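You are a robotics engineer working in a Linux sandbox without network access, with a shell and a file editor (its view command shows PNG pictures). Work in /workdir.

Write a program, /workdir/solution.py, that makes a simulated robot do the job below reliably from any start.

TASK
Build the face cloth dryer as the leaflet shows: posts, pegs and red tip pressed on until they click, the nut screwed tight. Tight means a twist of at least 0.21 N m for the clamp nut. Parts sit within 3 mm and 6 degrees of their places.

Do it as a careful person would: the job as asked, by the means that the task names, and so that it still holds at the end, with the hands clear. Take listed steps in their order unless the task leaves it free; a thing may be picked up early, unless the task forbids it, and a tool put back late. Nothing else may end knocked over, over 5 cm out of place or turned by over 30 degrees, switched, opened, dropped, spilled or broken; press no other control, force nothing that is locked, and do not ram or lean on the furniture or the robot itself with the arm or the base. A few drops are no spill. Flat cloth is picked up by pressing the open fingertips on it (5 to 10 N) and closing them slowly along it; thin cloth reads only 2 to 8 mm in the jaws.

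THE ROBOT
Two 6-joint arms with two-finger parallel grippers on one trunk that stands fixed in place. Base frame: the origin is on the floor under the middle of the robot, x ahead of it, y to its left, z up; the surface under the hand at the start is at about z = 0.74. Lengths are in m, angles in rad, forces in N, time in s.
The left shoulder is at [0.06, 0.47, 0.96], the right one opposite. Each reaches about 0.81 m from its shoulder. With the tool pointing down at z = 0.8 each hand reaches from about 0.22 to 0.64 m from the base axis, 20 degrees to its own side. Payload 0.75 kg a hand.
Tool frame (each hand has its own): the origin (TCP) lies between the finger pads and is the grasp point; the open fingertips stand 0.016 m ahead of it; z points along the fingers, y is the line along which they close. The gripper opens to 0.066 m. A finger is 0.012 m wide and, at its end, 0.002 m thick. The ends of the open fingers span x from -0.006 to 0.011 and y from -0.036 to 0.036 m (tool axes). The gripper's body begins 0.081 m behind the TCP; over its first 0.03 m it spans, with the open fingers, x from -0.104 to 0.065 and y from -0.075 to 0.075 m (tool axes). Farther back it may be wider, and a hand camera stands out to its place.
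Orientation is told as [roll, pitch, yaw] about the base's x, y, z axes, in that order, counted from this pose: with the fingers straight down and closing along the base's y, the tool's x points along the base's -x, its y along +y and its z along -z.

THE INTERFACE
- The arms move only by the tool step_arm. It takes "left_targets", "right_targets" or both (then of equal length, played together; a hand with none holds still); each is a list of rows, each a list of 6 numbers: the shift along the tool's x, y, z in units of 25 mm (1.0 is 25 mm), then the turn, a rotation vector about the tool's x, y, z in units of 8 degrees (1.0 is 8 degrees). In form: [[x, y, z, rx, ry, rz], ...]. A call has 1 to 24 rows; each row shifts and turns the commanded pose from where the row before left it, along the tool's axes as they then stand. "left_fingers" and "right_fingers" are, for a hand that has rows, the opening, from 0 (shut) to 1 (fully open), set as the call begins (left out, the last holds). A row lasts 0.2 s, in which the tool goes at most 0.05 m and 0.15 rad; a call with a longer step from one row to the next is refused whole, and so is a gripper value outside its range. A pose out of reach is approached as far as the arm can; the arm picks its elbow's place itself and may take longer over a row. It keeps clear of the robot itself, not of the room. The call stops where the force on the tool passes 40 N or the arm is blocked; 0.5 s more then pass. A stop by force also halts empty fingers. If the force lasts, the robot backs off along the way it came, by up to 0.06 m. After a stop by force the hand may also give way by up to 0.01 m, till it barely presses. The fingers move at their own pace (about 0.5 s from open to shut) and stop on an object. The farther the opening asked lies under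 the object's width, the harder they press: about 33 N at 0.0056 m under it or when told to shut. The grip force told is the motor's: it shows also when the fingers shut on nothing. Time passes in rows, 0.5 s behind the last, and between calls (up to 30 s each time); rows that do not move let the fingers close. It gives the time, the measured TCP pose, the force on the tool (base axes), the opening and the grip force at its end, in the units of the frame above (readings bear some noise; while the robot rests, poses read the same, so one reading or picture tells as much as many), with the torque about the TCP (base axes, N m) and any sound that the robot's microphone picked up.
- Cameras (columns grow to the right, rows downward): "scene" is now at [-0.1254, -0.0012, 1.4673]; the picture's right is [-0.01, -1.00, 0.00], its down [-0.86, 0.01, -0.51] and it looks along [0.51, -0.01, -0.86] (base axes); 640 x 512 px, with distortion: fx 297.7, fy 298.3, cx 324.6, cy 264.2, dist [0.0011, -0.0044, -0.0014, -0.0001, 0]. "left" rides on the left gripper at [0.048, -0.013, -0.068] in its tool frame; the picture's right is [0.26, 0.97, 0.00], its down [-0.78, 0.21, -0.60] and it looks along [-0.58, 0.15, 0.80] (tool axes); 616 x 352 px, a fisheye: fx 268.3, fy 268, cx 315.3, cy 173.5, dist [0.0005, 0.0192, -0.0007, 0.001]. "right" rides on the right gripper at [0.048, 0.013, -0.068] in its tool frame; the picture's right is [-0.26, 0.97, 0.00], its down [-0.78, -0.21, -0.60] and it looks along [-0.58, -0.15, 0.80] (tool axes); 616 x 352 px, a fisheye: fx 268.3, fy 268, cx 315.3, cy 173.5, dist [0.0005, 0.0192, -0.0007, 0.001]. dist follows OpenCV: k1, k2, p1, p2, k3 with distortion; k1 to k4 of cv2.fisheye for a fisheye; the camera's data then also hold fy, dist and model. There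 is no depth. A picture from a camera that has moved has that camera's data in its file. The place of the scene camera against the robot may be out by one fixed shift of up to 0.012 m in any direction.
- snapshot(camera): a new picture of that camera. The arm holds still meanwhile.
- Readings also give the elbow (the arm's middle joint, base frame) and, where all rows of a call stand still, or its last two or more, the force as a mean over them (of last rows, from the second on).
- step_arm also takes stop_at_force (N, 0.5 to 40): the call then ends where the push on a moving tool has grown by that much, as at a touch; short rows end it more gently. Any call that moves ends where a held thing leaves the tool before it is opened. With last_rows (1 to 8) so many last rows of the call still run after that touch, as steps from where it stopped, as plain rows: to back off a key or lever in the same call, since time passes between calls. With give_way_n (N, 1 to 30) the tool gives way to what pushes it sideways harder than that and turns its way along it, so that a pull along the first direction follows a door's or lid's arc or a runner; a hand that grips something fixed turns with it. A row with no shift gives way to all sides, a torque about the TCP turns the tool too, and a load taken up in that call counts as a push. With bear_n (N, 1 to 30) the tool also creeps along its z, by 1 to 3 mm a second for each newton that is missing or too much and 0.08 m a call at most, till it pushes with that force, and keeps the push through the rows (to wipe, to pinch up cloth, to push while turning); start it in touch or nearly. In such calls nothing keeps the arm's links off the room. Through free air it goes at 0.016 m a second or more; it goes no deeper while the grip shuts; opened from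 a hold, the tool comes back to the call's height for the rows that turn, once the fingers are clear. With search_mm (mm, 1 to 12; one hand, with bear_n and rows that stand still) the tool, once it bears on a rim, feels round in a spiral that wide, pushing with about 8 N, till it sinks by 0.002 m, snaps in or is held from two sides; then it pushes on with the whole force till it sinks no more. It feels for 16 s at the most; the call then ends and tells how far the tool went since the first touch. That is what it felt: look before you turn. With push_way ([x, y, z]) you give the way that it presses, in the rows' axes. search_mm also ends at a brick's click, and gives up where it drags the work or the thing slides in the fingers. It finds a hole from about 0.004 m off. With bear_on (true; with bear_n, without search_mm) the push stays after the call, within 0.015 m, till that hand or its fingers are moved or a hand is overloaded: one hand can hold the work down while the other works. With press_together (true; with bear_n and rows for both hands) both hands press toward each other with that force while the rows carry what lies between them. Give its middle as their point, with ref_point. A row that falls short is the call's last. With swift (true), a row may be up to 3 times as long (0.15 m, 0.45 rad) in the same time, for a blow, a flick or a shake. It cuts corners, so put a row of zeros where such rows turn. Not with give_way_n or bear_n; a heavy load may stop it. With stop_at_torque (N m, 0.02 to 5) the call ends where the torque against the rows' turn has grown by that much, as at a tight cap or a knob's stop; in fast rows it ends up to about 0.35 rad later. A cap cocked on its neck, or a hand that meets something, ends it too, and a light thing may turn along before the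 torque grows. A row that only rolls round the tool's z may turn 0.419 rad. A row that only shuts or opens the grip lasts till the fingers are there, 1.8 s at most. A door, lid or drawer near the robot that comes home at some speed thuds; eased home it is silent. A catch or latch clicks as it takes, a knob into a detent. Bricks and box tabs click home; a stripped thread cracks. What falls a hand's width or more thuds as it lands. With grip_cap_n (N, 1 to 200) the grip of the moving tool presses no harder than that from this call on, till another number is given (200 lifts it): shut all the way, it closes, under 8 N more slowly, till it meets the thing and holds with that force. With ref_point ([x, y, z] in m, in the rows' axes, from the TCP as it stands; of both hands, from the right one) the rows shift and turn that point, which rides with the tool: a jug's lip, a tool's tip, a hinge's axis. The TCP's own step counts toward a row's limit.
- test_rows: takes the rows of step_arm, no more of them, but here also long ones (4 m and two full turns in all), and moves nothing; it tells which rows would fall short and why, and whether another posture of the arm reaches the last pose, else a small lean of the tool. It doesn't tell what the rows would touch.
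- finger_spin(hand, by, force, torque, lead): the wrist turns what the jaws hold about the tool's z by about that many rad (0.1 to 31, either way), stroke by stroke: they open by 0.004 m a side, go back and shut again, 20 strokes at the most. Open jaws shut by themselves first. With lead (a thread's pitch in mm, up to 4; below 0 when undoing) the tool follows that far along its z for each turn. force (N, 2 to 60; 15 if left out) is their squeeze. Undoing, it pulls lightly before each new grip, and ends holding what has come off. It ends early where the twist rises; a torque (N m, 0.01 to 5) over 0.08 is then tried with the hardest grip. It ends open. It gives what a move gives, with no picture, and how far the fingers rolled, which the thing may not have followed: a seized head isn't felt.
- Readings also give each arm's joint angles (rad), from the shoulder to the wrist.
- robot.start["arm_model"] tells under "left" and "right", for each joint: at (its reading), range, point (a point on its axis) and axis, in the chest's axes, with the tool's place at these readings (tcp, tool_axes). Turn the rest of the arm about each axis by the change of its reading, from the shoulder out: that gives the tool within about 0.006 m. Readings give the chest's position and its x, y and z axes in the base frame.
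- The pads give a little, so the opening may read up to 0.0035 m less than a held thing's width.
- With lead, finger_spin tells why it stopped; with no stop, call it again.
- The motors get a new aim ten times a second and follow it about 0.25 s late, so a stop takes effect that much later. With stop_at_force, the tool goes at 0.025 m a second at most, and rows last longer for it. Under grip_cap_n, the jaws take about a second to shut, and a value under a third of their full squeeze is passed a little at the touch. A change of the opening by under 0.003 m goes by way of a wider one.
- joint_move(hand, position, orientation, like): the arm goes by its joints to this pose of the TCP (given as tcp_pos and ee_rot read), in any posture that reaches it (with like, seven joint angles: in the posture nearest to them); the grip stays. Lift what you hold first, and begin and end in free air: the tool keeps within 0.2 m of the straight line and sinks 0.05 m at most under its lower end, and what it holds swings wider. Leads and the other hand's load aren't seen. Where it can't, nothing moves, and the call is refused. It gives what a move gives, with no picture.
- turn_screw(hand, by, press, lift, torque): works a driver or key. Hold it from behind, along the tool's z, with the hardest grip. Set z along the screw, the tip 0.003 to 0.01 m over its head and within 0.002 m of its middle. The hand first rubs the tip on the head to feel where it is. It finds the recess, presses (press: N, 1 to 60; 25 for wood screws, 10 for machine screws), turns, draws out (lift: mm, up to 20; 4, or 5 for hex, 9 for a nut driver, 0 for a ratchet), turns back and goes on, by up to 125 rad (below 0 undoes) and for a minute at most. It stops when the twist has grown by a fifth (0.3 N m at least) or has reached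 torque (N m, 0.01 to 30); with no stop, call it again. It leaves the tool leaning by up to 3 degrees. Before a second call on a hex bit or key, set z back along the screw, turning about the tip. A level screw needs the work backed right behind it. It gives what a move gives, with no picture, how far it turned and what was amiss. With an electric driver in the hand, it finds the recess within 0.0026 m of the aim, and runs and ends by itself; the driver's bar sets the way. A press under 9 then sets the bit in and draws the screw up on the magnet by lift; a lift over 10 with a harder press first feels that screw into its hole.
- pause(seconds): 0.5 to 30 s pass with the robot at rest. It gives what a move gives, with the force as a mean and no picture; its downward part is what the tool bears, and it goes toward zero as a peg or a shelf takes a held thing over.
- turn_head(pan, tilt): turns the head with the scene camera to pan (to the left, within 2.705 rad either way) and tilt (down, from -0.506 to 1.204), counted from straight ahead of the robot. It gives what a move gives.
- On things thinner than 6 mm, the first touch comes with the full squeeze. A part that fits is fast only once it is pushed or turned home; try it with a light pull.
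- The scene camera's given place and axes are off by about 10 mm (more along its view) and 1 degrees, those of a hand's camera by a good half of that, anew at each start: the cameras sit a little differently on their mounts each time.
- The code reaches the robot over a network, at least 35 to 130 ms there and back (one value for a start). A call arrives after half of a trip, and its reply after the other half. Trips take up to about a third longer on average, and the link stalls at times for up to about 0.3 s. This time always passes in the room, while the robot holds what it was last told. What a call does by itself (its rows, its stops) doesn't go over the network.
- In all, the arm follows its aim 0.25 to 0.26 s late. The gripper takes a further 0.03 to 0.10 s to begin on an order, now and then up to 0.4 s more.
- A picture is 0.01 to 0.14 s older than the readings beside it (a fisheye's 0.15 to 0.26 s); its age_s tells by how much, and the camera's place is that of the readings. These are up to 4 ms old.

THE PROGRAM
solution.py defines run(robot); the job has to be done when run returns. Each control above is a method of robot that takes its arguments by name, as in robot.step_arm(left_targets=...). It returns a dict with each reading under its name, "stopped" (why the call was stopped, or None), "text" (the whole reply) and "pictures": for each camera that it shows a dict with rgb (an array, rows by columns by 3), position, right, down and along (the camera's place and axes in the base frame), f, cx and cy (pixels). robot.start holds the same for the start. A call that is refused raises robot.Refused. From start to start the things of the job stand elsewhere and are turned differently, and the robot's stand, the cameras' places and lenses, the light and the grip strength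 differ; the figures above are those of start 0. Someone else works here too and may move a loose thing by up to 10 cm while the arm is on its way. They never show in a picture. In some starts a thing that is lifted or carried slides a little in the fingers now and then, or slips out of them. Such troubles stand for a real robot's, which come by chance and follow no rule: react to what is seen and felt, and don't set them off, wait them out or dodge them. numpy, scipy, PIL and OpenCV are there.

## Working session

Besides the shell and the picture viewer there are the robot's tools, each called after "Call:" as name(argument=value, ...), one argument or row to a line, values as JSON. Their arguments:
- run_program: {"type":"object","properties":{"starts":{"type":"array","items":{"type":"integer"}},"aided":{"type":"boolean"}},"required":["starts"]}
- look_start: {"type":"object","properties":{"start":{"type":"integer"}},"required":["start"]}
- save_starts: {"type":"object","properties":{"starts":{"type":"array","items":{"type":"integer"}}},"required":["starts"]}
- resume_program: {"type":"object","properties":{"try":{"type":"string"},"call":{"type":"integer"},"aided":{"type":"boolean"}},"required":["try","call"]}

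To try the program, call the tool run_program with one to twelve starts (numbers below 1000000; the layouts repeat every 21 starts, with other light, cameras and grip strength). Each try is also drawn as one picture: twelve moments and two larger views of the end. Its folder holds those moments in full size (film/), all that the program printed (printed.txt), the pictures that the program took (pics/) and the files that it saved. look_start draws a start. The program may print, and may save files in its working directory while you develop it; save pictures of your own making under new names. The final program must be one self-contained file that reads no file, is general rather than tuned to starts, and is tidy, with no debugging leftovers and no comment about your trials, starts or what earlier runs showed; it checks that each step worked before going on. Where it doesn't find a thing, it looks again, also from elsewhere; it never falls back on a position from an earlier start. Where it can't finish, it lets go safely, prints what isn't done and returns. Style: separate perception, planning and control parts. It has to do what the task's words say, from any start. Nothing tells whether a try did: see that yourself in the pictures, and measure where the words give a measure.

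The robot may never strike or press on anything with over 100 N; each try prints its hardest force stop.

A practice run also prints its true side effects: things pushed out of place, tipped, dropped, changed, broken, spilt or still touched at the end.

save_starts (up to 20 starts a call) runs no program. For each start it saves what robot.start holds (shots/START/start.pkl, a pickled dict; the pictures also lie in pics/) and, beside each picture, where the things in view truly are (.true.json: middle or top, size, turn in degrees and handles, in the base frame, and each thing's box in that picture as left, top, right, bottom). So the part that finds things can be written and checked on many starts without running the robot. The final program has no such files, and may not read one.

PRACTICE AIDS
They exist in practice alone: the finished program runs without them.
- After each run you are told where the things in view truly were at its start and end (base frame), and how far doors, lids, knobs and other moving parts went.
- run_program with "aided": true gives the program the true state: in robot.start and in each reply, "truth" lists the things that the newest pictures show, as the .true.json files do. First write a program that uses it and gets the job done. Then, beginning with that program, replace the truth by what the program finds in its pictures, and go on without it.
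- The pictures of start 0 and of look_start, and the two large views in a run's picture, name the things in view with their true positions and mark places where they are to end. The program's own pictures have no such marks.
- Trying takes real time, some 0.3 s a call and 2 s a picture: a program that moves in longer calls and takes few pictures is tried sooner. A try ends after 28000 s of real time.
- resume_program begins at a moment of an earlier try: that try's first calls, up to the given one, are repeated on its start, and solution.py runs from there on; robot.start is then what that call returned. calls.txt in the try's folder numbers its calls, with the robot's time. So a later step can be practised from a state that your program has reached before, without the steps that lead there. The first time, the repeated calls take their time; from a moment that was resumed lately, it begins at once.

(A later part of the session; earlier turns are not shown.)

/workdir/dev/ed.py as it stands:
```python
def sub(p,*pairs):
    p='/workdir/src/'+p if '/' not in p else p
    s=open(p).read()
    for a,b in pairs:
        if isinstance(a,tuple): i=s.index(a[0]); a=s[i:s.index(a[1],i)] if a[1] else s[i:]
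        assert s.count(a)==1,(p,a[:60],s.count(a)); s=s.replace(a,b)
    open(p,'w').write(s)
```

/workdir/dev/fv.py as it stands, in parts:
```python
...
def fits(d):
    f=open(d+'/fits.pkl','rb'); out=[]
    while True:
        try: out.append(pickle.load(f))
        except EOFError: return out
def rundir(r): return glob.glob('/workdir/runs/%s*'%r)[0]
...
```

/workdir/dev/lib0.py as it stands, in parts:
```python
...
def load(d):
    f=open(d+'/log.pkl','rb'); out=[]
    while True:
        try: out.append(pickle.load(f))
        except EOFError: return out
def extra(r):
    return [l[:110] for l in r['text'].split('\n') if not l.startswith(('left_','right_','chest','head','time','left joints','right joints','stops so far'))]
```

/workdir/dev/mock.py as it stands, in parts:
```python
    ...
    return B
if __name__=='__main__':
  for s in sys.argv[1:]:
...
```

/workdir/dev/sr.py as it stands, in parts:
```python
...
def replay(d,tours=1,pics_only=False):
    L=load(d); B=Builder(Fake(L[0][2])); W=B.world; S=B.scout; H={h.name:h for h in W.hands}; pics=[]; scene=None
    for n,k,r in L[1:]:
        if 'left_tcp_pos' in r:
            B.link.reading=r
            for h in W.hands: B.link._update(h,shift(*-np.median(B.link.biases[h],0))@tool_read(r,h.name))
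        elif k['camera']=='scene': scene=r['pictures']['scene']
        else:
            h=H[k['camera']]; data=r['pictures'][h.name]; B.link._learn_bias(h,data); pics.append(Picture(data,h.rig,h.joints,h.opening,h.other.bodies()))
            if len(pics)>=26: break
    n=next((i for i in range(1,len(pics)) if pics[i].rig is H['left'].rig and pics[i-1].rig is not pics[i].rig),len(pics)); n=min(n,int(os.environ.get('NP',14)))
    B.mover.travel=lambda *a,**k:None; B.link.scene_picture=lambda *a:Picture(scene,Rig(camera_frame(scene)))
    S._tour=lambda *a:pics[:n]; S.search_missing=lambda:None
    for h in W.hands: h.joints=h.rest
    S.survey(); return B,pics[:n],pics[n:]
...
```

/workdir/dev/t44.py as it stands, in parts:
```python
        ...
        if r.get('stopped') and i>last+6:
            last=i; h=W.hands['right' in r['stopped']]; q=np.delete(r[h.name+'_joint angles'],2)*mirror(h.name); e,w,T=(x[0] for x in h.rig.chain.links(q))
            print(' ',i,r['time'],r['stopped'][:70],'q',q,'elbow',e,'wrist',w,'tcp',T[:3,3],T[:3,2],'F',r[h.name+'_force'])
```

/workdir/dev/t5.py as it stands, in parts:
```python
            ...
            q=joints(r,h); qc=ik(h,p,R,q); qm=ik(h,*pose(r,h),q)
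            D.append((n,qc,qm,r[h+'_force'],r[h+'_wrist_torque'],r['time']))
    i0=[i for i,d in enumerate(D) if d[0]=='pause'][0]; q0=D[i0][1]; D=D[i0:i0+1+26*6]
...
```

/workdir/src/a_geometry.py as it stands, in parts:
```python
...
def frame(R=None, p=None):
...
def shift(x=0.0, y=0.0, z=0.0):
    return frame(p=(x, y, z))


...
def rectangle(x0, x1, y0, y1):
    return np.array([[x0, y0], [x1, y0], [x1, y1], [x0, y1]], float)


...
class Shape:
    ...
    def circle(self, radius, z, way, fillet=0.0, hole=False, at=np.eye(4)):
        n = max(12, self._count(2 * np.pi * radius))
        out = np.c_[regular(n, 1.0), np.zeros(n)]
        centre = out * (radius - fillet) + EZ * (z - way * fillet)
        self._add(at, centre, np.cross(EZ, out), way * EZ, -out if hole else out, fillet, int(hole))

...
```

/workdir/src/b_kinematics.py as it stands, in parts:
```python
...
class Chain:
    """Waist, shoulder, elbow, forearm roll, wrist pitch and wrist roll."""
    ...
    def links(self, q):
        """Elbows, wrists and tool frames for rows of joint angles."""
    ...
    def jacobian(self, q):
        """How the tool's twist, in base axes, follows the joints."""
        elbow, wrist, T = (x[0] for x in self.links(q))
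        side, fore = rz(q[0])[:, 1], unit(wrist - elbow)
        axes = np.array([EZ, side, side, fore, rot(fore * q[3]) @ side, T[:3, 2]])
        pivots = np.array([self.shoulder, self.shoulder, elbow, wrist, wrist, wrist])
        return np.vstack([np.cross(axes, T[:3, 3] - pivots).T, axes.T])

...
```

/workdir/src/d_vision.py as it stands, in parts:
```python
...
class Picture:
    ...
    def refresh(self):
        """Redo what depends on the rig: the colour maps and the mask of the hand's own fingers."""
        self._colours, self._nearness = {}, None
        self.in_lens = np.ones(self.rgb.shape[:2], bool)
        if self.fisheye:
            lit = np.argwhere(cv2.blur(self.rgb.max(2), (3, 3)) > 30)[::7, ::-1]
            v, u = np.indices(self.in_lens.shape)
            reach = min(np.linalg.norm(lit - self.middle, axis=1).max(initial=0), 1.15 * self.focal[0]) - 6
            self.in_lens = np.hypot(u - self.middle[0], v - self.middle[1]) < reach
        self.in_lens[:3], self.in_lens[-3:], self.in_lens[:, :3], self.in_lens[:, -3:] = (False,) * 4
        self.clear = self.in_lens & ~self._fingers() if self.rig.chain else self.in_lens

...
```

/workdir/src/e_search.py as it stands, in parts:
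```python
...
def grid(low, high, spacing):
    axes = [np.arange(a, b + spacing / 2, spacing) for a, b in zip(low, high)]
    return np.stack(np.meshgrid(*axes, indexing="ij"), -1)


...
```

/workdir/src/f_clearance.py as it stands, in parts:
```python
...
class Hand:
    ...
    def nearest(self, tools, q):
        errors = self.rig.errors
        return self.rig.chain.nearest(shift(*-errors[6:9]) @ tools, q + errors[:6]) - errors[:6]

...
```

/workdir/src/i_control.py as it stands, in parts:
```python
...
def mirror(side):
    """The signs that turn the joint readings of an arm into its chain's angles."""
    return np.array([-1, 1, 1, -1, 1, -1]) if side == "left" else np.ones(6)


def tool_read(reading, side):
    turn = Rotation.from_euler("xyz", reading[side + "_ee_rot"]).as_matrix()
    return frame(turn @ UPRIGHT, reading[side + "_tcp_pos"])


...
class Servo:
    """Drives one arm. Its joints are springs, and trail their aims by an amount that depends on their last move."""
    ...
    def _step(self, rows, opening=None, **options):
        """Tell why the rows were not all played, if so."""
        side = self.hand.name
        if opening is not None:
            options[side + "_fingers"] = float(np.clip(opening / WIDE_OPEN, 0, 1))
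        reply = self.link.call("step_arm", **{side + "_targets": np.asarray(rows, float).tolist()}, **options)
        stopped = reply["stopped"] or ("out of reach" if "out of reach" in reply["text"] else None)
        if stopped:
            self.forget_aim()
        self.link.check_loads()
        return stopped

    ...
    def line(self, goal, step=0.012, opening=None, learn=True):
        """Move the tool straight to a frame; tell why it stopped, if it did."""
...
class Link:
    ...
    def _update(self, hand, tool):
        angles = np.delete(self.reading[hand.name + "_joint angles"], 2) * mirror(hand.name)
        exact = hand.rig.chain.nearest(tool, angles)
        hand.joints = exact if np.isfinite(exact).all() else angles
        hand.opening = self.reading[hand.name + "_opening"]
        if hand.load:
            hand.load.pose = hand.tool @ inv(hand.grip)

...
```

View /workdir/v/a.png

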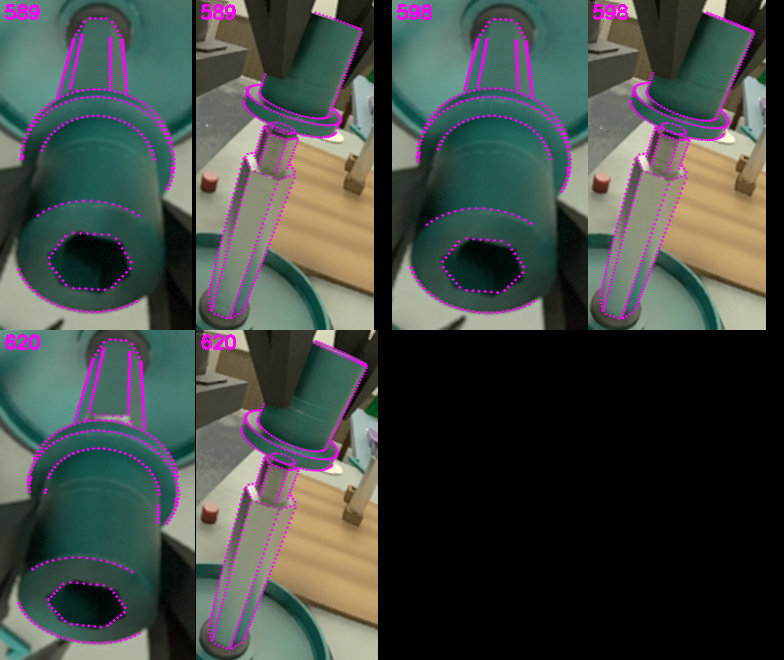

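```bash
cd /workdir/dev; cat > t60.py <<'E'
from lib0 import *
import glob
for d in sorted(glob.glob('/workdir/runs/0[01]*')):
    try: L=load(d)
    except Exception as e: continue
    for i,(n,k,r) in enumerate(L):
        if isinstance(k,dict) and any(x in k for x in ('search_mm','bear_n','stop_at_force','give_way_n')):
            print(d[-10:],i,{a:b for a,b in k.items() if 'targets' not in a},extra(r))
E
python t60.py | cut -c1-260 | head -30; for s in 0 2 4 6; do grep -hE "SPIN|nut|thud|recentre" ../runs/021_start$s/notes.txt | cut -c1-330 | head -14; done
```

```text
009_start0 50 {'stop_at_force': 20} []
009_start0 51 {'stop_at_force': 20} []
009_start0 52 {'stop_at_force': 20} []
012_start0 72 {'bear_n': 10, 'push_way': [0.6387933535082492, 0.003369230056431682, 0.769370976709228], 'search_mm': 4} ['the left tool went since the first touch: [-0.0019, 0.0011, -0.019]', 'stopped in row 8 (left hand): it sank and bears again, or is held f
012_start0 103 {'bear_n': 20, 'push_way': [0.7110525189133245, -0.040550428766398916, 0.7019686446515094], 'search_mm': 4} ['the left tool went since the first touch: [-0.0008, -0.0003, -0.0023]']
012_start0 111 {'bear_n': 20, 'push_way': [0.7328764808434536, -0.002769263668436388, 0.680356079568081], 'search_mm': 4} ['the left tool went since the first touch: [0.0, -0.0003, -0.0024]']
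012_start0 119 {'bear_n': 20, 'push_way': [0.7027807912213575, -0.006474547183251792, 0.7113770025303416], 'search_mm': 4} ['the left tool went since the first touch: [0.0003, -0.0008, -0.0026]']
012_start0 204 {'bear_n': 10, 'push_way': [0.3367477246745738, 0.005352486195156991, 0.9415796943530743], 'search_mm': 4} []
[143 291s 45c]  tidy nut [0.356 0.39  0.748] later inf
[145 303s 50c]   look nut 0.83 [ 0.1 -0.2 -0.6  1.7 -2.8 -0.9]
[148 307s 50c]   grip nut left miss [ 0.1 -0.2 -0. ] width 30.9/31.0
[157 321s 51c]  tidy nut [ 0.346 -0.072  0.745] lane
[161 332s 52c]   look nut 0.83 [-0.8  0.7  0.5 -0.3  1.3  2.7]
[167 340s 52c]   grip nut right miss [-0.8  0.8  0.5] width 30.9/31.0
[152 290s 51c]  tidy nut [0.423 0.183 0.755] later inf
[156 296s 51c]   look nut 0.81 [ 0.2 -0.8 -0.8 -0.2  3.  -0.7]
[162 303s 51c]   grip nut left miss [ 0.3 -1.   0.9] width 30.7/31.0
[520 774s 75c]  pick nut 0.75 left [[0.75, inf]]
[524 781s 76c]   look nut 0.76 [ 0.3  0.1 -0.4 -0.4 -0.3  0.1]
[531 789s 76c]   grip nut left miss [0.5 2.3 0.7] width 30.7/31.0
[558 852s 77c]       finger_spin ['heard: thud', 'fingers rolled: 2.443', 'strokes: 2', 'stopped: the grip shut on nothing']
[559 853s 77c]   SPIN 6.3 ['heard: thud\nstops so far: 1\nfingers rolled: 2.443\nstrokes: 2\nstopped: the grip shut on nothing'] time: 852.5
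[561 853s 77c]   recentre [-1.1  4.4  5.3 -1.2 -2.   0. ]
[564 857s 77c]  pick nut inf None [[0.57, inf]]
[569 870s 82c]  pick nut inf None [[0.57, inf]]
[569 870s 86c]  pick nut inf None [[0.57, inf]]
[569 870s 91c]  pick nut inf None [[0.57, inf]]
[569 870s 96c]  pick nut inf None [[0.57, inf]]
[74 160s 40c]  tidy nut [0.317 0.314 0.756] later inf
[76 169s 45c]   look nut 0.85 [-0.6 -0.3 -0.2  1.6  0.4 -2.8]
[82 176s 45c]   grip nut left miss [-0.9  0.7 -0.3] width 30.1/31.0
[91 190s 46c]  tidy nut [ 0.299 -0.069  0.746] lane
[95 202s 46c]   look nut 0.75 [ 0.1  0.2  0.3 -2.4 -0.1  0.9]
[102 210s 46c]   grip nut right miss [0.2 1.1 0.9] width 30.3/31.0
[772 1238s 98c]  pick nut 0.58 right [[inf, 0.57]]
[776 1250s 99c]   look nut 0.73 [-0.   0.3 -0.1  0.6 -0.   0.4]
[781 1256s 99c]   grip nut right miss [-0.2  0.3  0.6] width 30.9/31.0
[829 1346s 102c]   SPIN 6.3 ['stopped: the force on the tool changed by as much as was asked; the commanded pose is now the measured one\nfingers rolled: 1.571\nstrokes: 2'] time: 1345.4
[831 1346s 102c]   recentre [ -1.4   1.5 -46.3   0.   -1.1  -0. ]
[837 1396s 102c]   SPIN 12.6 ['stopped: the force on the tool changed by as much as was asked; the commanded pose is now the measured one\nfingers rolled: 0.035\nstrokes: 2'] time: 1395.5
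[839 1396s 102c]   recentre [ -0.9   2.4 -35.8   0.7  -0.4  -0. ]
[844 1440s 102c]   SPIN 25 ['stopped: the force on the tool changed by as much as was asked; the commanded pose is now the measured one\nfingers rolled: 0.733\nstrokes: 1'] time: 1439.3
[537 753s 63c]  pick nut 0.49 left [[0.48, inf]]
[542 760s 64c]   look nut 0.71 [-0.   0.  -0.4  0.9  2.5  2.8]
[549 768s 64c]   grip nut left miss [-1.   0.2 -0.9] width 30.3/31.0
[574 823s 66c]       finger_spin ['heard: thud', 'fingers rolled: 3.316', 'strokes: 2', 'stopped: the grip shut on nothing']
[575 824s 66c]   SPIN 6.3 ['heard: thud\nfingers rolled: 3.316\nstrokes: 2\nstopped: the grip shut on nothing'] time: 822.8
[577 824s 66c]   recentre [ -4.1   1.6 -33.4  -0.9  -1.4  -0. ]
[583 832s 66c]   SPIN 12.6 ['fingers rolled: 0.0\nstrokes: 0\nstopped: the jaws are shut, and hold nothing'] time: 831.4
[589 836s 66c]   RESULT nut False clicks 0 [ 7.5 -0.6  7.8 -1.9  0.9 -3.2]
[589 836s 66c] !! trying again: the nut is not on its seat
[589 836s 66c]  search ['nut'] [ 0.248 -0.043] [0.502 0.237]
[593 848s 84c]  search ['nut'] [ 0.248 -0.043] [0.502 0.237]
[593 848s 101c]  search ['nut'] [ 0.248 -0.043] [0.502 0.237]
[593 848s 114c]  search ['nut'] [ 0.248 -0.043] [0.502 0.237]
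[593 848s 128c]  search ['nut'] [ 0.248 -0.043] [0.502 0.237]
```

```bash
cd /workdir/dev; for s in 2 4 6; do grep -E "grip nut" -A22 ../runs/021_start$s/notes.txt | tail -23 | grep -E "joint|before|lower|stir|press|SPIN" | cut -c1-135 | head -12; echo; done; grep -hE "RESULT cover" ../runs/021*/notes.txt; python - <<'E'
import pickle,glob
from fv import *
for s in (2,4,6):
    print(s,[f['n'] for f in fits(rundir('021_start%d'%s))][-9:])
E
```

```text
[541 810s 76c]   joint [0.68 0.98] [ 0.1 -0.2 -0.2 -1.6 -0.1  0.2] [-0.7  0.9 -0.6 -0.3 -0.4  4.3] astray [ 2.1 -0.3 33.8 -1.2 -1.1 -4.
[544 812s 76c]   joint [0.65 0.61] [ 0.   0.1 -0.1  0.3 -0.1  0.1] [ 1.3  2.   0.2 -0.2  0.2  0. ] astray [ 2.  -0.8 24.  -0.1  0.7 -0.
[550 818s 76c]   before [ 0.1 -0.1 25.1 -0.4  0.1  0.1]
[551 820s 76c]   lower  [-1.1 -0.2 24.9 -0.  -0.6  0. ]
[552 824s 76c]   stir   [-1.5  0.8 24.7 -0.6 -0.8 -0.5]
[553 828s 76c]   stir   [-1.2  0.6 24.6 -0.5 -1.1 -0.3]
[555 828s 77c]   joint [0.71 0.88] [-0.1 -0.2  0.1 -1.1  0.1 -0.1] [-0.8 -0.6 -0.5 -0.4  0.1  4.8] astray [ 0.3  0.6 25.3 -0.9 -1.6 -5.
[556 830s 77c]   press  [-1.6  1.  25.5 -0.7 -0.4 -0.6]
[559 853s 77c]   SPIN 6.3 ['heard: thud\nstops so far: 1\nfingers rolled: 2.443\nstrokes: 2\nstopped: the grip shut on nothing'] time: 
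[561 853s 77c]   joint [0.25 0.92] [ 0.2  0.3 -1.1  0.3 -0.8 -0. ] [-1.4  0.8 -0.3 -0.2 -0.1 -1.1] astray [ 1.8  1.  23.5  0.9  0.1  1.

[787 1265s 100c]   joint [0.66 0.84] [ 0.7  0.8  0.4 -0.1  0.   0.4] [ 0.8  1.3 -1.6  0.3  0.3  2.6] astray [-1.  -0.6 35.9 -0.5 -0.5 -
[790 1266s 100c]   joint [0.65 0.77] [-0.6  0.1  0.5  0.5  1.2  0. ] [ 1.3 -0.  -0.4 -0.  -0.1  0.1] astray [-3.  -1.3 26.8 -0.1  1.5 -
[792 1269s 100c]   before [ 0.2  0.  27.6 -0.2 -0.3  0.2]
[793 1270s 100c]   lower  [ 0.1 -0.  27.3  1.1 -0.5 -0.1]
[794 1275s 100c]   stir   [ 0.6 -0.1 27.1  1.1 -0.8  0. ]
[795 1279s 100c]   stir   [-2.  -0.3 17.2 -0.1  0.   0.4]
[797 1279s 100c]   joint [0.67 0.82] [ 0.7 -0.1 -0.8  0.  -1.3  0.1] [-0.5 -0.3  1.4  0.   0.2  0.3] astray [-0.7 -1.9 14.5 -0.  -1.4  
[800 1281s 100c]   joint [0.63 0.84] [-0.6  0.1  0.6 -0.1  1.2  0. ] [ 0.8 -0.1 -0.5 -0.   0.   0.3] astray [-0.6 -1.8 29.8 -0.1  0.8 -
[801 1282s 100c]   before [-0.2 -0.3 26.4 -0.1 -0.1 -0.2]
[802 1284s 100c]   lower  [-0.5  0.  26.2  0.8 -0.3 -0.1]
[803 1288s 100c]   stir   [ 0.1  0.1 26.1  1.  -0.8  0.1]
[804 1293s 100c]   stir   [-1.8  0.7 17.5  0.1 -0.1  0.2]

[558 783s 65c]   joint [0.64 0.81] [ 0.4  0.1  0.  -0.6 -2.4 -0. ] [ 0.7 -1.6 -2.2 -0.2 -0.1  1.5] astray [ 1.  -1.  39.2  0.3 -2.4 -1.
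[561 784s 65c]   joint [0.59 0.8 ] [ 0.   0.  -0.   0.1  0.2 -0. ] [ 1.2 -0.3 -0.7 -0.1 -0.1  1.3] astray [ 0.8  0.1 33.8  0.  -0.  -1.
[567 791s 65c]   before [ 1.6 -0.3 27.7  0.1 -0.2  0. ]
[568 793s 65c]   lower  [ 0.6 -1.1 25.9 -0.6 -1.1 -0.2]
[569 797s 65c]   stir   [ 1.3  0.2 20.3 -0.1  0.1 -0.4]
[571 797s 66c]   joint [0.6  0.67] [-0.3 -0.2  0.4 -0.6  0.7 -0.2] [ 1.7  0.1  0.   0.1 -0.1  2.8] astray [-0.1 -0.3 20.2 -1.   0.6 -3.
[572 799s 66c]   press  [ 0.   0.1 20.5  0.1  0.1 -0.8]
[575 824s 66c]   SPIN 6.3 ['heard: thud\nfingers rolled: 3.316\nstrokes: 2\nstopped: the grip shut on nothing'] time: 822.8
[577 824s 66c]   joint [0.2  0.83] [  0.4   2.7 -30.2   0.5  -1.1  -0.1] [ 2.1 -0.7  3.8 -0.1  0.1 -1.1] astray [ -3.1   2.4 -12.8   0.
[583 832s 66c]   SPIN 12.6 ['fingers rolled: 0.0\nstrokes: 0\nstopped: the jaws are shut, and hold nothing'] time: 831.4
[585 832s 66c]   joint [0.21 0.78] [-2.2  3.3 -5.5 -1.7  0.7 -0. ] [ 3.   2.   1.5 -0.3 -0.3  1.3] astray [-4.5 -0.6 -6.9 -1.7  0.5 -1.
[589 836s 66c]   joint [0.16 0.72] [ 5.8 -4.6 12.8  0.6 -0.  -1.4] [-4.6  0.5 -2.   0.7 -0.4  0.4] astray [ 7.5 -0.6  7.8 -1.9  0.9 -3.

[520 774s 75c]   RESULT cover True clicks 0 [ 3.3 -0.5  3.6  0.4 -0.1 -3. ]
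[772 1238s 98c]   RESULT cover True clicks 0 [-1.   0.7  2.2 -0.9  0.6  0.9]
[537 753s 63c]   RESULT cover True clicks 0 [-0.4 -0.1  1.4 -0.6  0.7 -4.5]
2 [498, 501, 510, 520, 524, 541, 544, 555, 561]
4 [809, 815, 818, 825, 831, 839, 846, 853, 861]
6 [524, 537, 542, 558, 561, 571, 577, 585, 589]
```

```bash
cd /workdir/dev; python fv.py 021_start2 544 555 561 z=300 c=6; cp ../v/a.png ../v/b.png;  python fv.py 021_start6 561 571 577 z=300 c=6; cp ../v/a.png ../v/c.png; python fv.py 021_start4 790 797 825 z=300 c=6 raw=1; python -c "
import cv2,numpy as np
I=[cv2.imread('/workdir/v/%s.png'%n) for n in 'bca']; w=max(i.shape[1] for i in I)
cv2.imwrite('/workdir/v/a.png',np.vstack([np.pad(i,((0,0),(0,w-i.shape[1]),(0,0))) for i in I]))"
```

```text
(no output)
```

View /workdir/v/a.png

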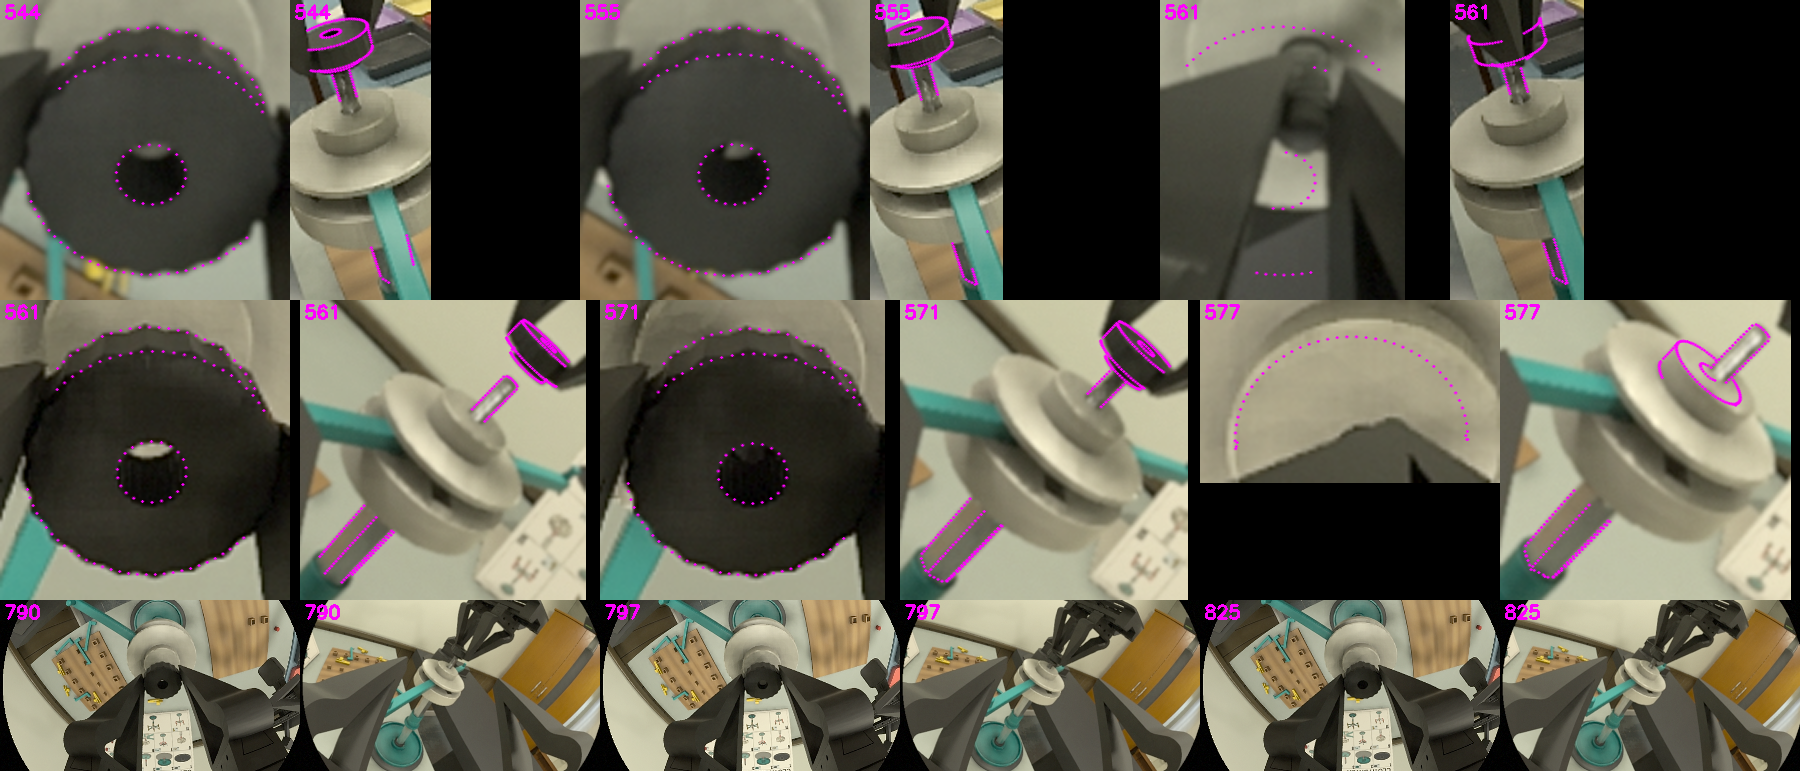

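```bash
cd /workdir/dev; cat > jd.py <<'E'
"""joint data: per call aims and joint readings"""
from harness import *
def joint_data(d):
    L=load(d); f=open(d+'/aims.pkl','rb'); A={}
    while True:
        try: n,a=pickle.load(f); A[n]=a
        except EOFError: break
    S=pickle.load(open(d+'/ck_survey.pkl','rb')); out=[]
    tag={}
    for l in open(d+'/notes.txt'):
        if l.startswith('['): tag.setdefault(int(l.split()[0][1:]),l.split(']',1)[1].split()[0])
    for k,h in enumerate(('left','right')):
        ch=Chain(S['hands'][k][1]); b=np.median(S['bias'][k],0); qs={}
        for n,(name,kw,r) in enumerate(L):
            if h+'_tcp_pos' not in r: continue
            qs[n]=ch.nearest(shift(*-b)@tool_read(r,h),np.delete(r[h+'_joint angles'],2)*mirror(h))
            if name=='step_arm' and h+'_targets' in kw and n in A and n-1 in A and n-1 in qs:
                out.append(dict(d=d[-8:],h=h,n=n,q0=qs[n-1],q=qs[n],a=A[n][k][0],ok=A[n][k][1] and not r['stopped'],rows=len(kw[h+'_targets']),tag=tag.get(n,''),F=np.array(r[h+'_force']),M=np.array(r[h+'_wrist_torque']),ch=ch,op=r[h+'_opening'],fing=h+'_fingers' in kw))
    for a,b in zip(out,out[1:]): b['a0']=a['a'] if a['h']==b['h'] and np.abs(a['q']-b['q0']).max()<.004 else None
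    out[0]['a0']=None
    return out
if __name__=='__main__':
    D=[x for d in sorted(glob.glob('/workdir/runs/021*')) for x in joint_data(d)]
    pickle.dump(D,open('/workdir/v/jd.pkl','wb'))
    import matplotlib; matplotlib.use('Agg'); import matplotlib.pyplot as plt
    E=[x for x in D if x['ok'] and x['a0'] is not None and x['tag'] in ('','before') and not x['fing'] and x['rows']<24]
    fig,ax=plt.subplots(2,6,figsize=(18,7))
    for j in range(6):
        e=np.array([[(x['a']-x['q0'])[j],(x['q']-x['q0'])[j],(x['a']-x['q'])[j],np.linalg.norm((x['ch'].links(x['q'])[1][0]-x['ch'].shoulder)[:2]),np.abs(x['a']-x['a0']).max()] for x in E])
        s=e[:,4]<.06
        ax[0,j].scatter(e[s,1]*1e3,e[s,2]*1e3,c=e[s,3],s=4); ax[0,j].set_xlim(-25,25); ax[0,j].set_ylim(-45,20) if j in(1,2) else ax[0,j].set_ylim(-15,15); ax[0,j].grid()
        ax[1,j].scatter(e[~s,3],e[~s,2]*1e3,c=np.sign(e[~s,1]),s=4,cmap='coolwarm'); ax[1,j].set_ylim(-45,20) if j in(1,2) else ax[1,j].set_ylim(-15,15); ax[1,j].grid()
    plt.tight_layout(); plt.savefig('/workdir/v/a.png',dpi=90)
E
python jd.py
```

```text
Traceback (most recent call last):
  File "/workdir/dev/jd.py", line 25, in <module>
    import matplotlib; matplotlib.use('Agg'); import matplotlib.pyplot as plt
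    ^^^^^^^^^^^^^^^^^
ModuleNotFoundError: No module named 'matplotlib'
```

View /workdir/v/a.png

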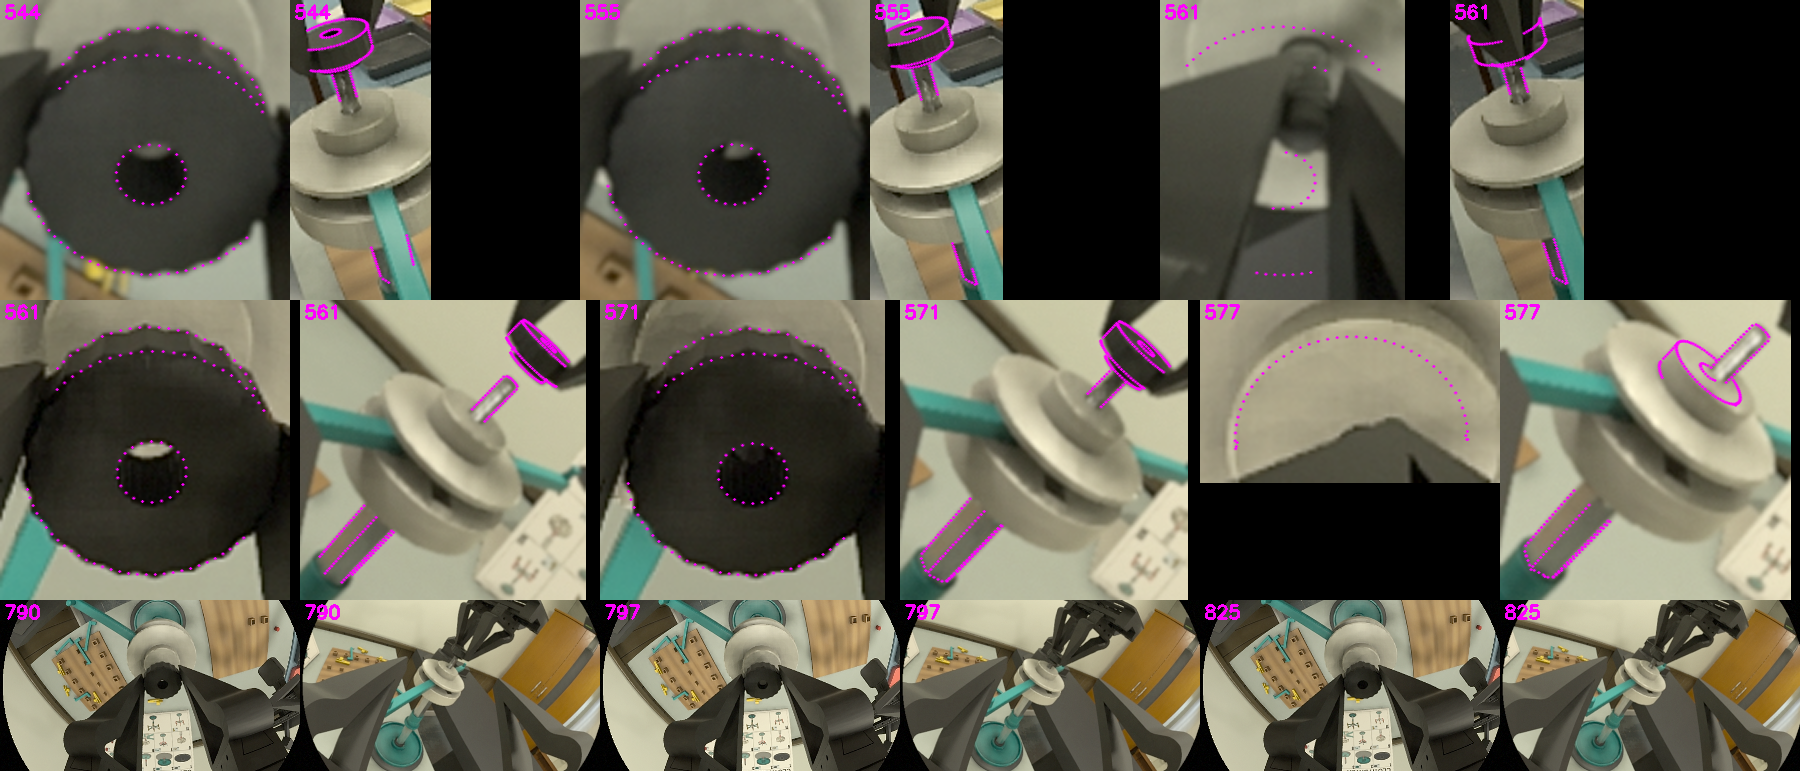

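```bash
cd /workdir/dev; cat > plot.py <<'E'
import cv2,numpy as np
def scat(x,y,c=None,xr=None,yr=None,size=(250,250),title='',line=False):
    x,y=np.asarray(x,float),np.asarray(y,float); xr=xr or (x.min(),x.max()); yr=yr or (y.min(),y.max()); w,h=size
    im=np.full((h,w,3),255,np.uint8); P=lambda a,b:(int((a-xr[0])/(xr[1]-xr[0])*(w-1)),int((yr[1]-b)/(yr[1]-yr[0])*(h-1)))
    for r,k in((xr,0),(yr,1)):
        st=10**np.floor(np.log10((r[1]-r[0])/2.5)); st*=2 if (r[1]-r[0])/st>12 else 1
        for t in np.arange(np.ceil(r[0]/st),r[1]/st)*st:
            a,b=((t,yr[0]),(t,yr[1])) if k==0 else ((xr[0],t),(xr[1],t)); cv2.line(im,P(*a),P(*b),(150,)*3 if abs(t)<1e-9 else (225,)*3)
            cv2.putText(im,'%g'%round(t,6),P(*a),0,.3,(0,0,0))
    c=np.zeros(len(x)) if c is None else np.asarray(c,float); col=cv2.applyColorMap((30+195*(c-c.min())/(np.ptp(c) or 1)).astype(np.uint8)[:,None],cv2.COLORMAP_TURBO)[:,0]
    for i,(a,b,k) in enumerate(zip(x,y,col)):
        if np.isfinite(a+b):
            cv2.circle(im,P(a,b),1,k.tolist(),-1)
            if line and i: cv2.line(im,P(x[i-1],y[i-1]),P(a,b),k.tolist())
    cv2.putText(im,title,(30,12),0,.4,(0,0,0)); cv2.rectangle(im,(0,0),(w-1,h-1),(0,0,0)); return im
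def show(rows): cv2.imwrite('/workdir/v/a.png',np.vstack([np.hstack(r) for r in rows]))
E
python - <<'E'
from ed import sub
sub('/workdir/dev/jd.py',(("    import matplotlib",None),""))
E
cat > t61.py <<'E'
from harness import *
from plot import *
D=pickle.load(open('/workdir/v/jd.pkl','rb'))
E=[x for x in D if x['ok'] and x['a0'] is not None and x['tag'] in ('','before') and not x['fing'] and x['rows']<24]
R=[[],[]]
for j in range(6):
    e=np.array([[(x['a']-x['q0'])[j],(x['q']-x['q0'])[j],(x['a']-x['q'])[j],np.linalg.norm((x['ch'].links(x['q'])[1][0]-x['ch'].shoulder)[:2]),np.abs(x['a']-x['a0']).max()] for x in E])
    s=e[:,4]<.06; yr=(-45,20) if j in(1,2) else (-15,15)
    R[0].append(scat(e[s,1]*1e3,e[s,2]*1e3,e[s,3],(-25,25),yr,title='j%d small: trail/dq'%j)); R[1].append(scat(e[~s,3],e[~s,2]*1e3,np.sign(e[~s,1]),(.1,.65),yr,title='big: trail/reach'))
show(R)
E
python t61.py
```

```text
(no output)
```

View /workdir/v/a.png

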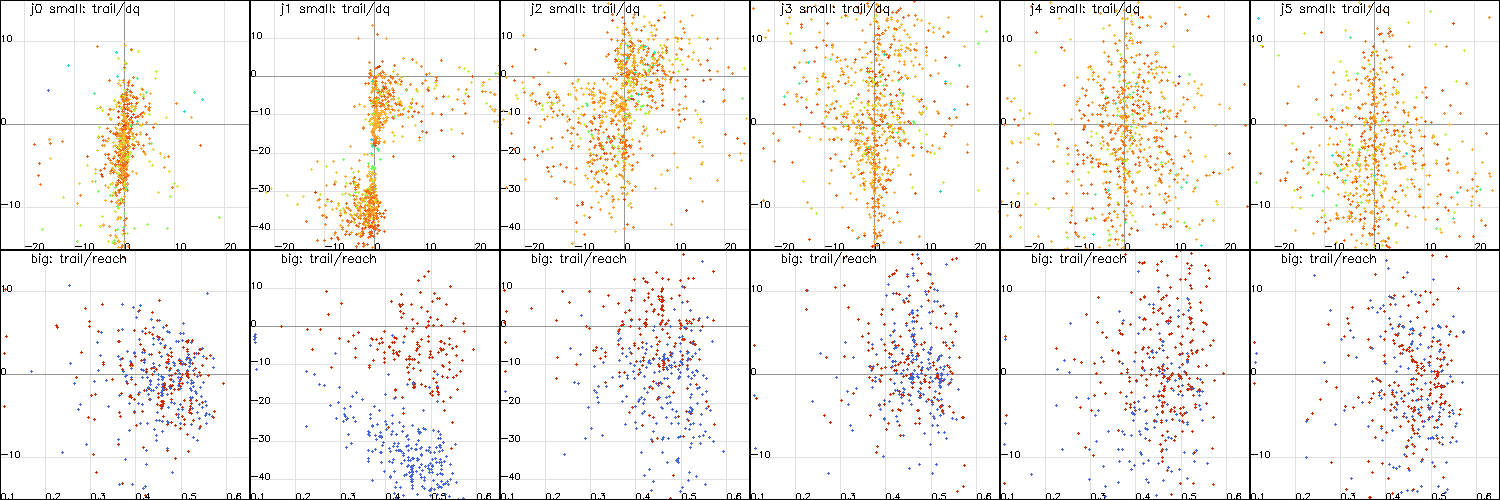

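```bash
cd /workdir/dev; cat > t62.py <<'E'
from harness import *
from plot import *
D=pickle.load(open('/workdir/v/jd.pkl','rb')); K=Servo.STIFFNESS
R=[]
for d,h,a,b in (('1_start0','left',255,350),('1_start5','left',580,760),('1_start4','right',330,520)):
    E=[x for x in D if x['d']==d and x['h']==h and a<=x['n']<=b and x['tag'] in ('','before') and x['a0'] is not None]
    r=[]
    for j in range(6):
        n=[x['n'] for x in E]; tr=np.array([(x['a']-x['q'])[j] for x in E])*1e3; dq=np.array([(x['q']-x['q0'])[j] for x in E])*1e3
        r.append(scat(n,tr,np.sign(dq)*(np.abs(dq)>1),yr=(-45,20) if j in(1,2) else (-25,25),title='j%d'%j,line=True))
    R.append(r)
show(R)
E
python t62.py
```

```text
(no output)
```

View /workdir/v/a.png

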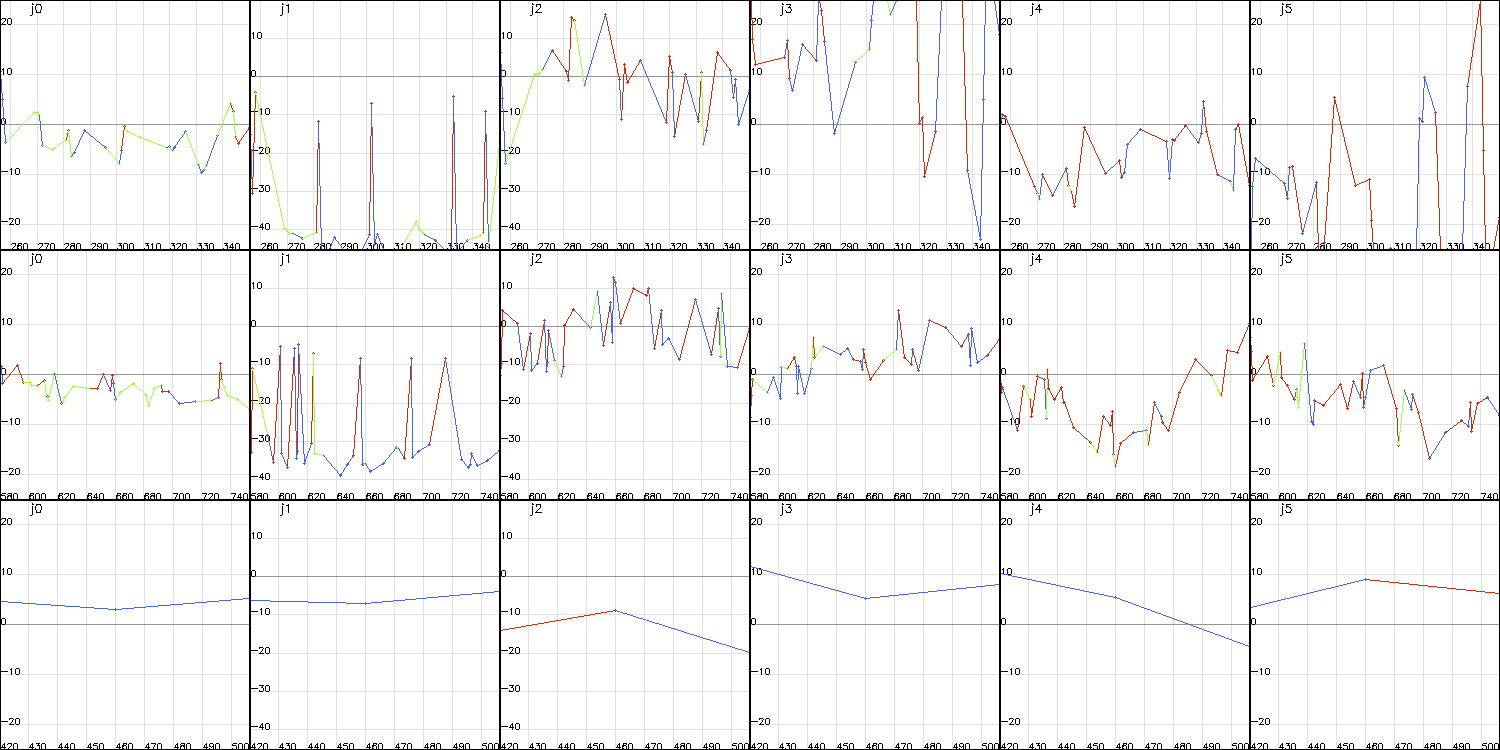

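```bash
cd /workdir/dev; cat > t63.py <<'E'
from harness import *
from plot import *
D=pickle.load(open('/workdir/v/jd.pkl','rb')); K=Servo.STIFFNESS
R=[]
for d,h,a,b in (('1_start5','left',450,1050),('1_start4','left',0,900)):
    calls=[l.split() for l in open(glob.glob('/workdir/runs/02'+d)[0]+'/calls.txt')]; jm=[int(c[0]) for c in calls if c[3]=='joint_move' and a<=int(c[0])<=b]; print(jm)
    E=[x for x in D if x['d']==d and x['h']==h and a<=x['n']<=b and x['ok'] and x['rows']<24]
    n=[x['n'] for x in E]; J=[x['ch'].jacobian(x['q']) for x in E]
    tau=np.array([j.T@np.r_[x['F'],x['M']] for j,x in zip(J,E)]); tr=np.array([x['a']-x['q'] for x in E]); e=tr+tau/K
    R.append([scat(n,e[:,j]*1e3,[x['rows'] for x in E],yr=(-40,25),title='j%d'%j) for j in range(6)])
    e[:,1]+=.018; e[:,2]+=.008
    c=np.array([j@v for j,v in zip(J,e)])*1e3
    R.append([scat(n,c[:,j],[x['rows'] for x in E],yr=(-10,10) if j<3 else(-25,25),title='xyzrpw'[j]) for j in range(6)])
show(R)
E
python t63.py
```

```text
[459, 489, 519, 546, 850, 893]
[1, 3, 226, 227, 228, 324, 325, 415, 660, 709, 829, 837, 844, 851, 859]
```

View /workdir/v/a.png

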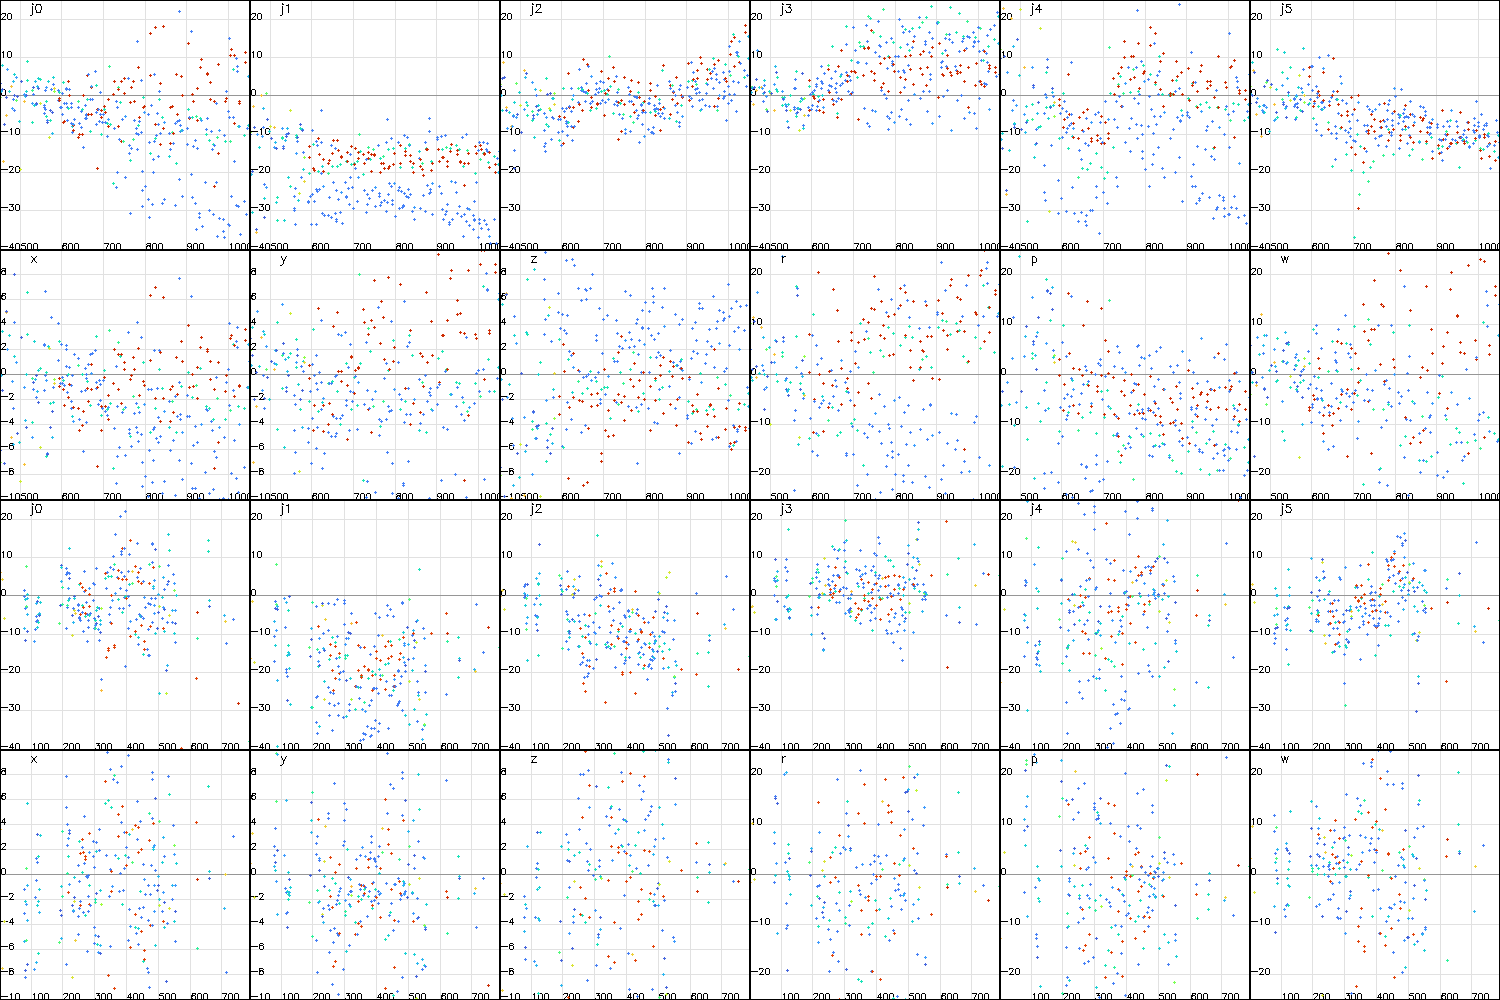

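```bash
cd /workdir/dev; cat > t64.py <<'E'
from harness import *
from plot import *
D=pickle.load(open('/workdir/v/jd.pkl','rb')); K=Servo.STIFFNESS
rows=[]
for d in sorted({x['d'] for x in D}):
  L=load(glob.glob('/workdir/runs/02'+d)[0])
  for h in ('left','right'):
    X={x['n']:x for x in D if x['d']==d and x['h']==h}; T=None
    for n,(name,kw,r) in enumerate(L):
        if name=='joint_move' and kw['hand']==h:
            T0=frame(Rotation.from_euler('xyz',kw['orientation']).as_matrix()@UPRIGHT,kw['position']); T={k:T0 for k in (9,3,2)}; cnt=0; calls=0
            if r['stopped']: T=None
        elif name=='finger_spin': T=None
        elif name=='step_arm' and h+'_targets' in kw and T:
            if r['stopped'] or 'out of reach' in r['text']: T=None; continue
            for k in T:
                for row in np.round(kw[h+'_targets'],k): T[k]=T[k]@frame(rot(row[3:]*8*DEG),row[:3]*.025)
            cnt+=len(kw[h+'_targets']); calls+=1; x=X.get(n)
            if x and x['tag'] in('','before') and x['rows']<24 and abs(x['q'][4])>.5:
                a={k:x['ch'].nearest(T[k],x['q']) for k in T}; reach=np.linalg.norm((x['ch'].links(x['q'])[1][0]-x['ch'].shoulder)[:2])
                tr=np.array([[-1,-58*reach,-18,-3,-2,-1],[2,-3,0,3,2,2]])*1e-3; dq=x['q']-x['q0']
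                res=np.where(np.abs(dq)>2e-3,a[9]-x['q']-np.where(dq>0,tr[1],tr[0]),np.nan)
                rows.append(np.r_[cnt,calls,res*1e3,(a[9]-a[2])*1e3,(a[9]-a[3])*1e3,np.abs(a[9]-x['a']).max()*1e3])
R=np.array(rows); print(len(R),'belief vs rows',np.percentile(R[:,-1],[50,99]))
for j in range(6):
    k=np.isfinite(R[:,2+j]); print(j,'corr',np.corrcoef(R[k,2+j],R[k,8+j])[0,1].round(2),np.corrcoef(R[k,2+j],R[k,14+j])[0,1].round(2),'sd by rows',[(round(float(np.nanmean(R[k&(R[:,0]>=a)&(R[:,0]<b),2+j])),1),round(float(np.nanstd(R[k&(R[:,0]>=a)&(R[:,0]<b),2+j])),1)) for a,b in((0,40),(40,120),(120,300),(300,700),(700,9999))])
E
python t64.py
```

```text
1907 belief vs rows [0. 0.]
0 corr -0.13 -0.1 sd by rows [(0.5, 5.3), (-0.3, 6.7), (-0.5, 6.8), (-2.4, 15.8), (-5.7, 6.7)]
1 corr nan -0.04 sd by rows [(-2.0, 8.5), (-4.0, 7.6), (-3.8, 6.5), (-4.4, 7.0), (-4.1, 8.1)]
2 corr nan 0.13 sd by rows [(1.4, 10.1), (2.1, 9.0), (1.0, 10.5), (-0.3, 11.0), (-1.9, 15.9)]
3 corr nan -0.21 sd by rows [(0.3, 7.0), (0.4, 5.8), (0.4, 6.8), (2.6, 7.4), (5.7, 8.2)]
4 corr nan 0.1 sd by rows [(-1.1, 7.5), (-1.1, 5.7), (-0.9, 8.2), (-1.0, 10.2), (-0.0, 8.5)]
5 corr nan 0.08 sd by rows [(0.0, 7.6), (-0.8, 6.6), (-3.7, 11.0), (-7.2, 12.2), (-7.6, 8.8)]
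```

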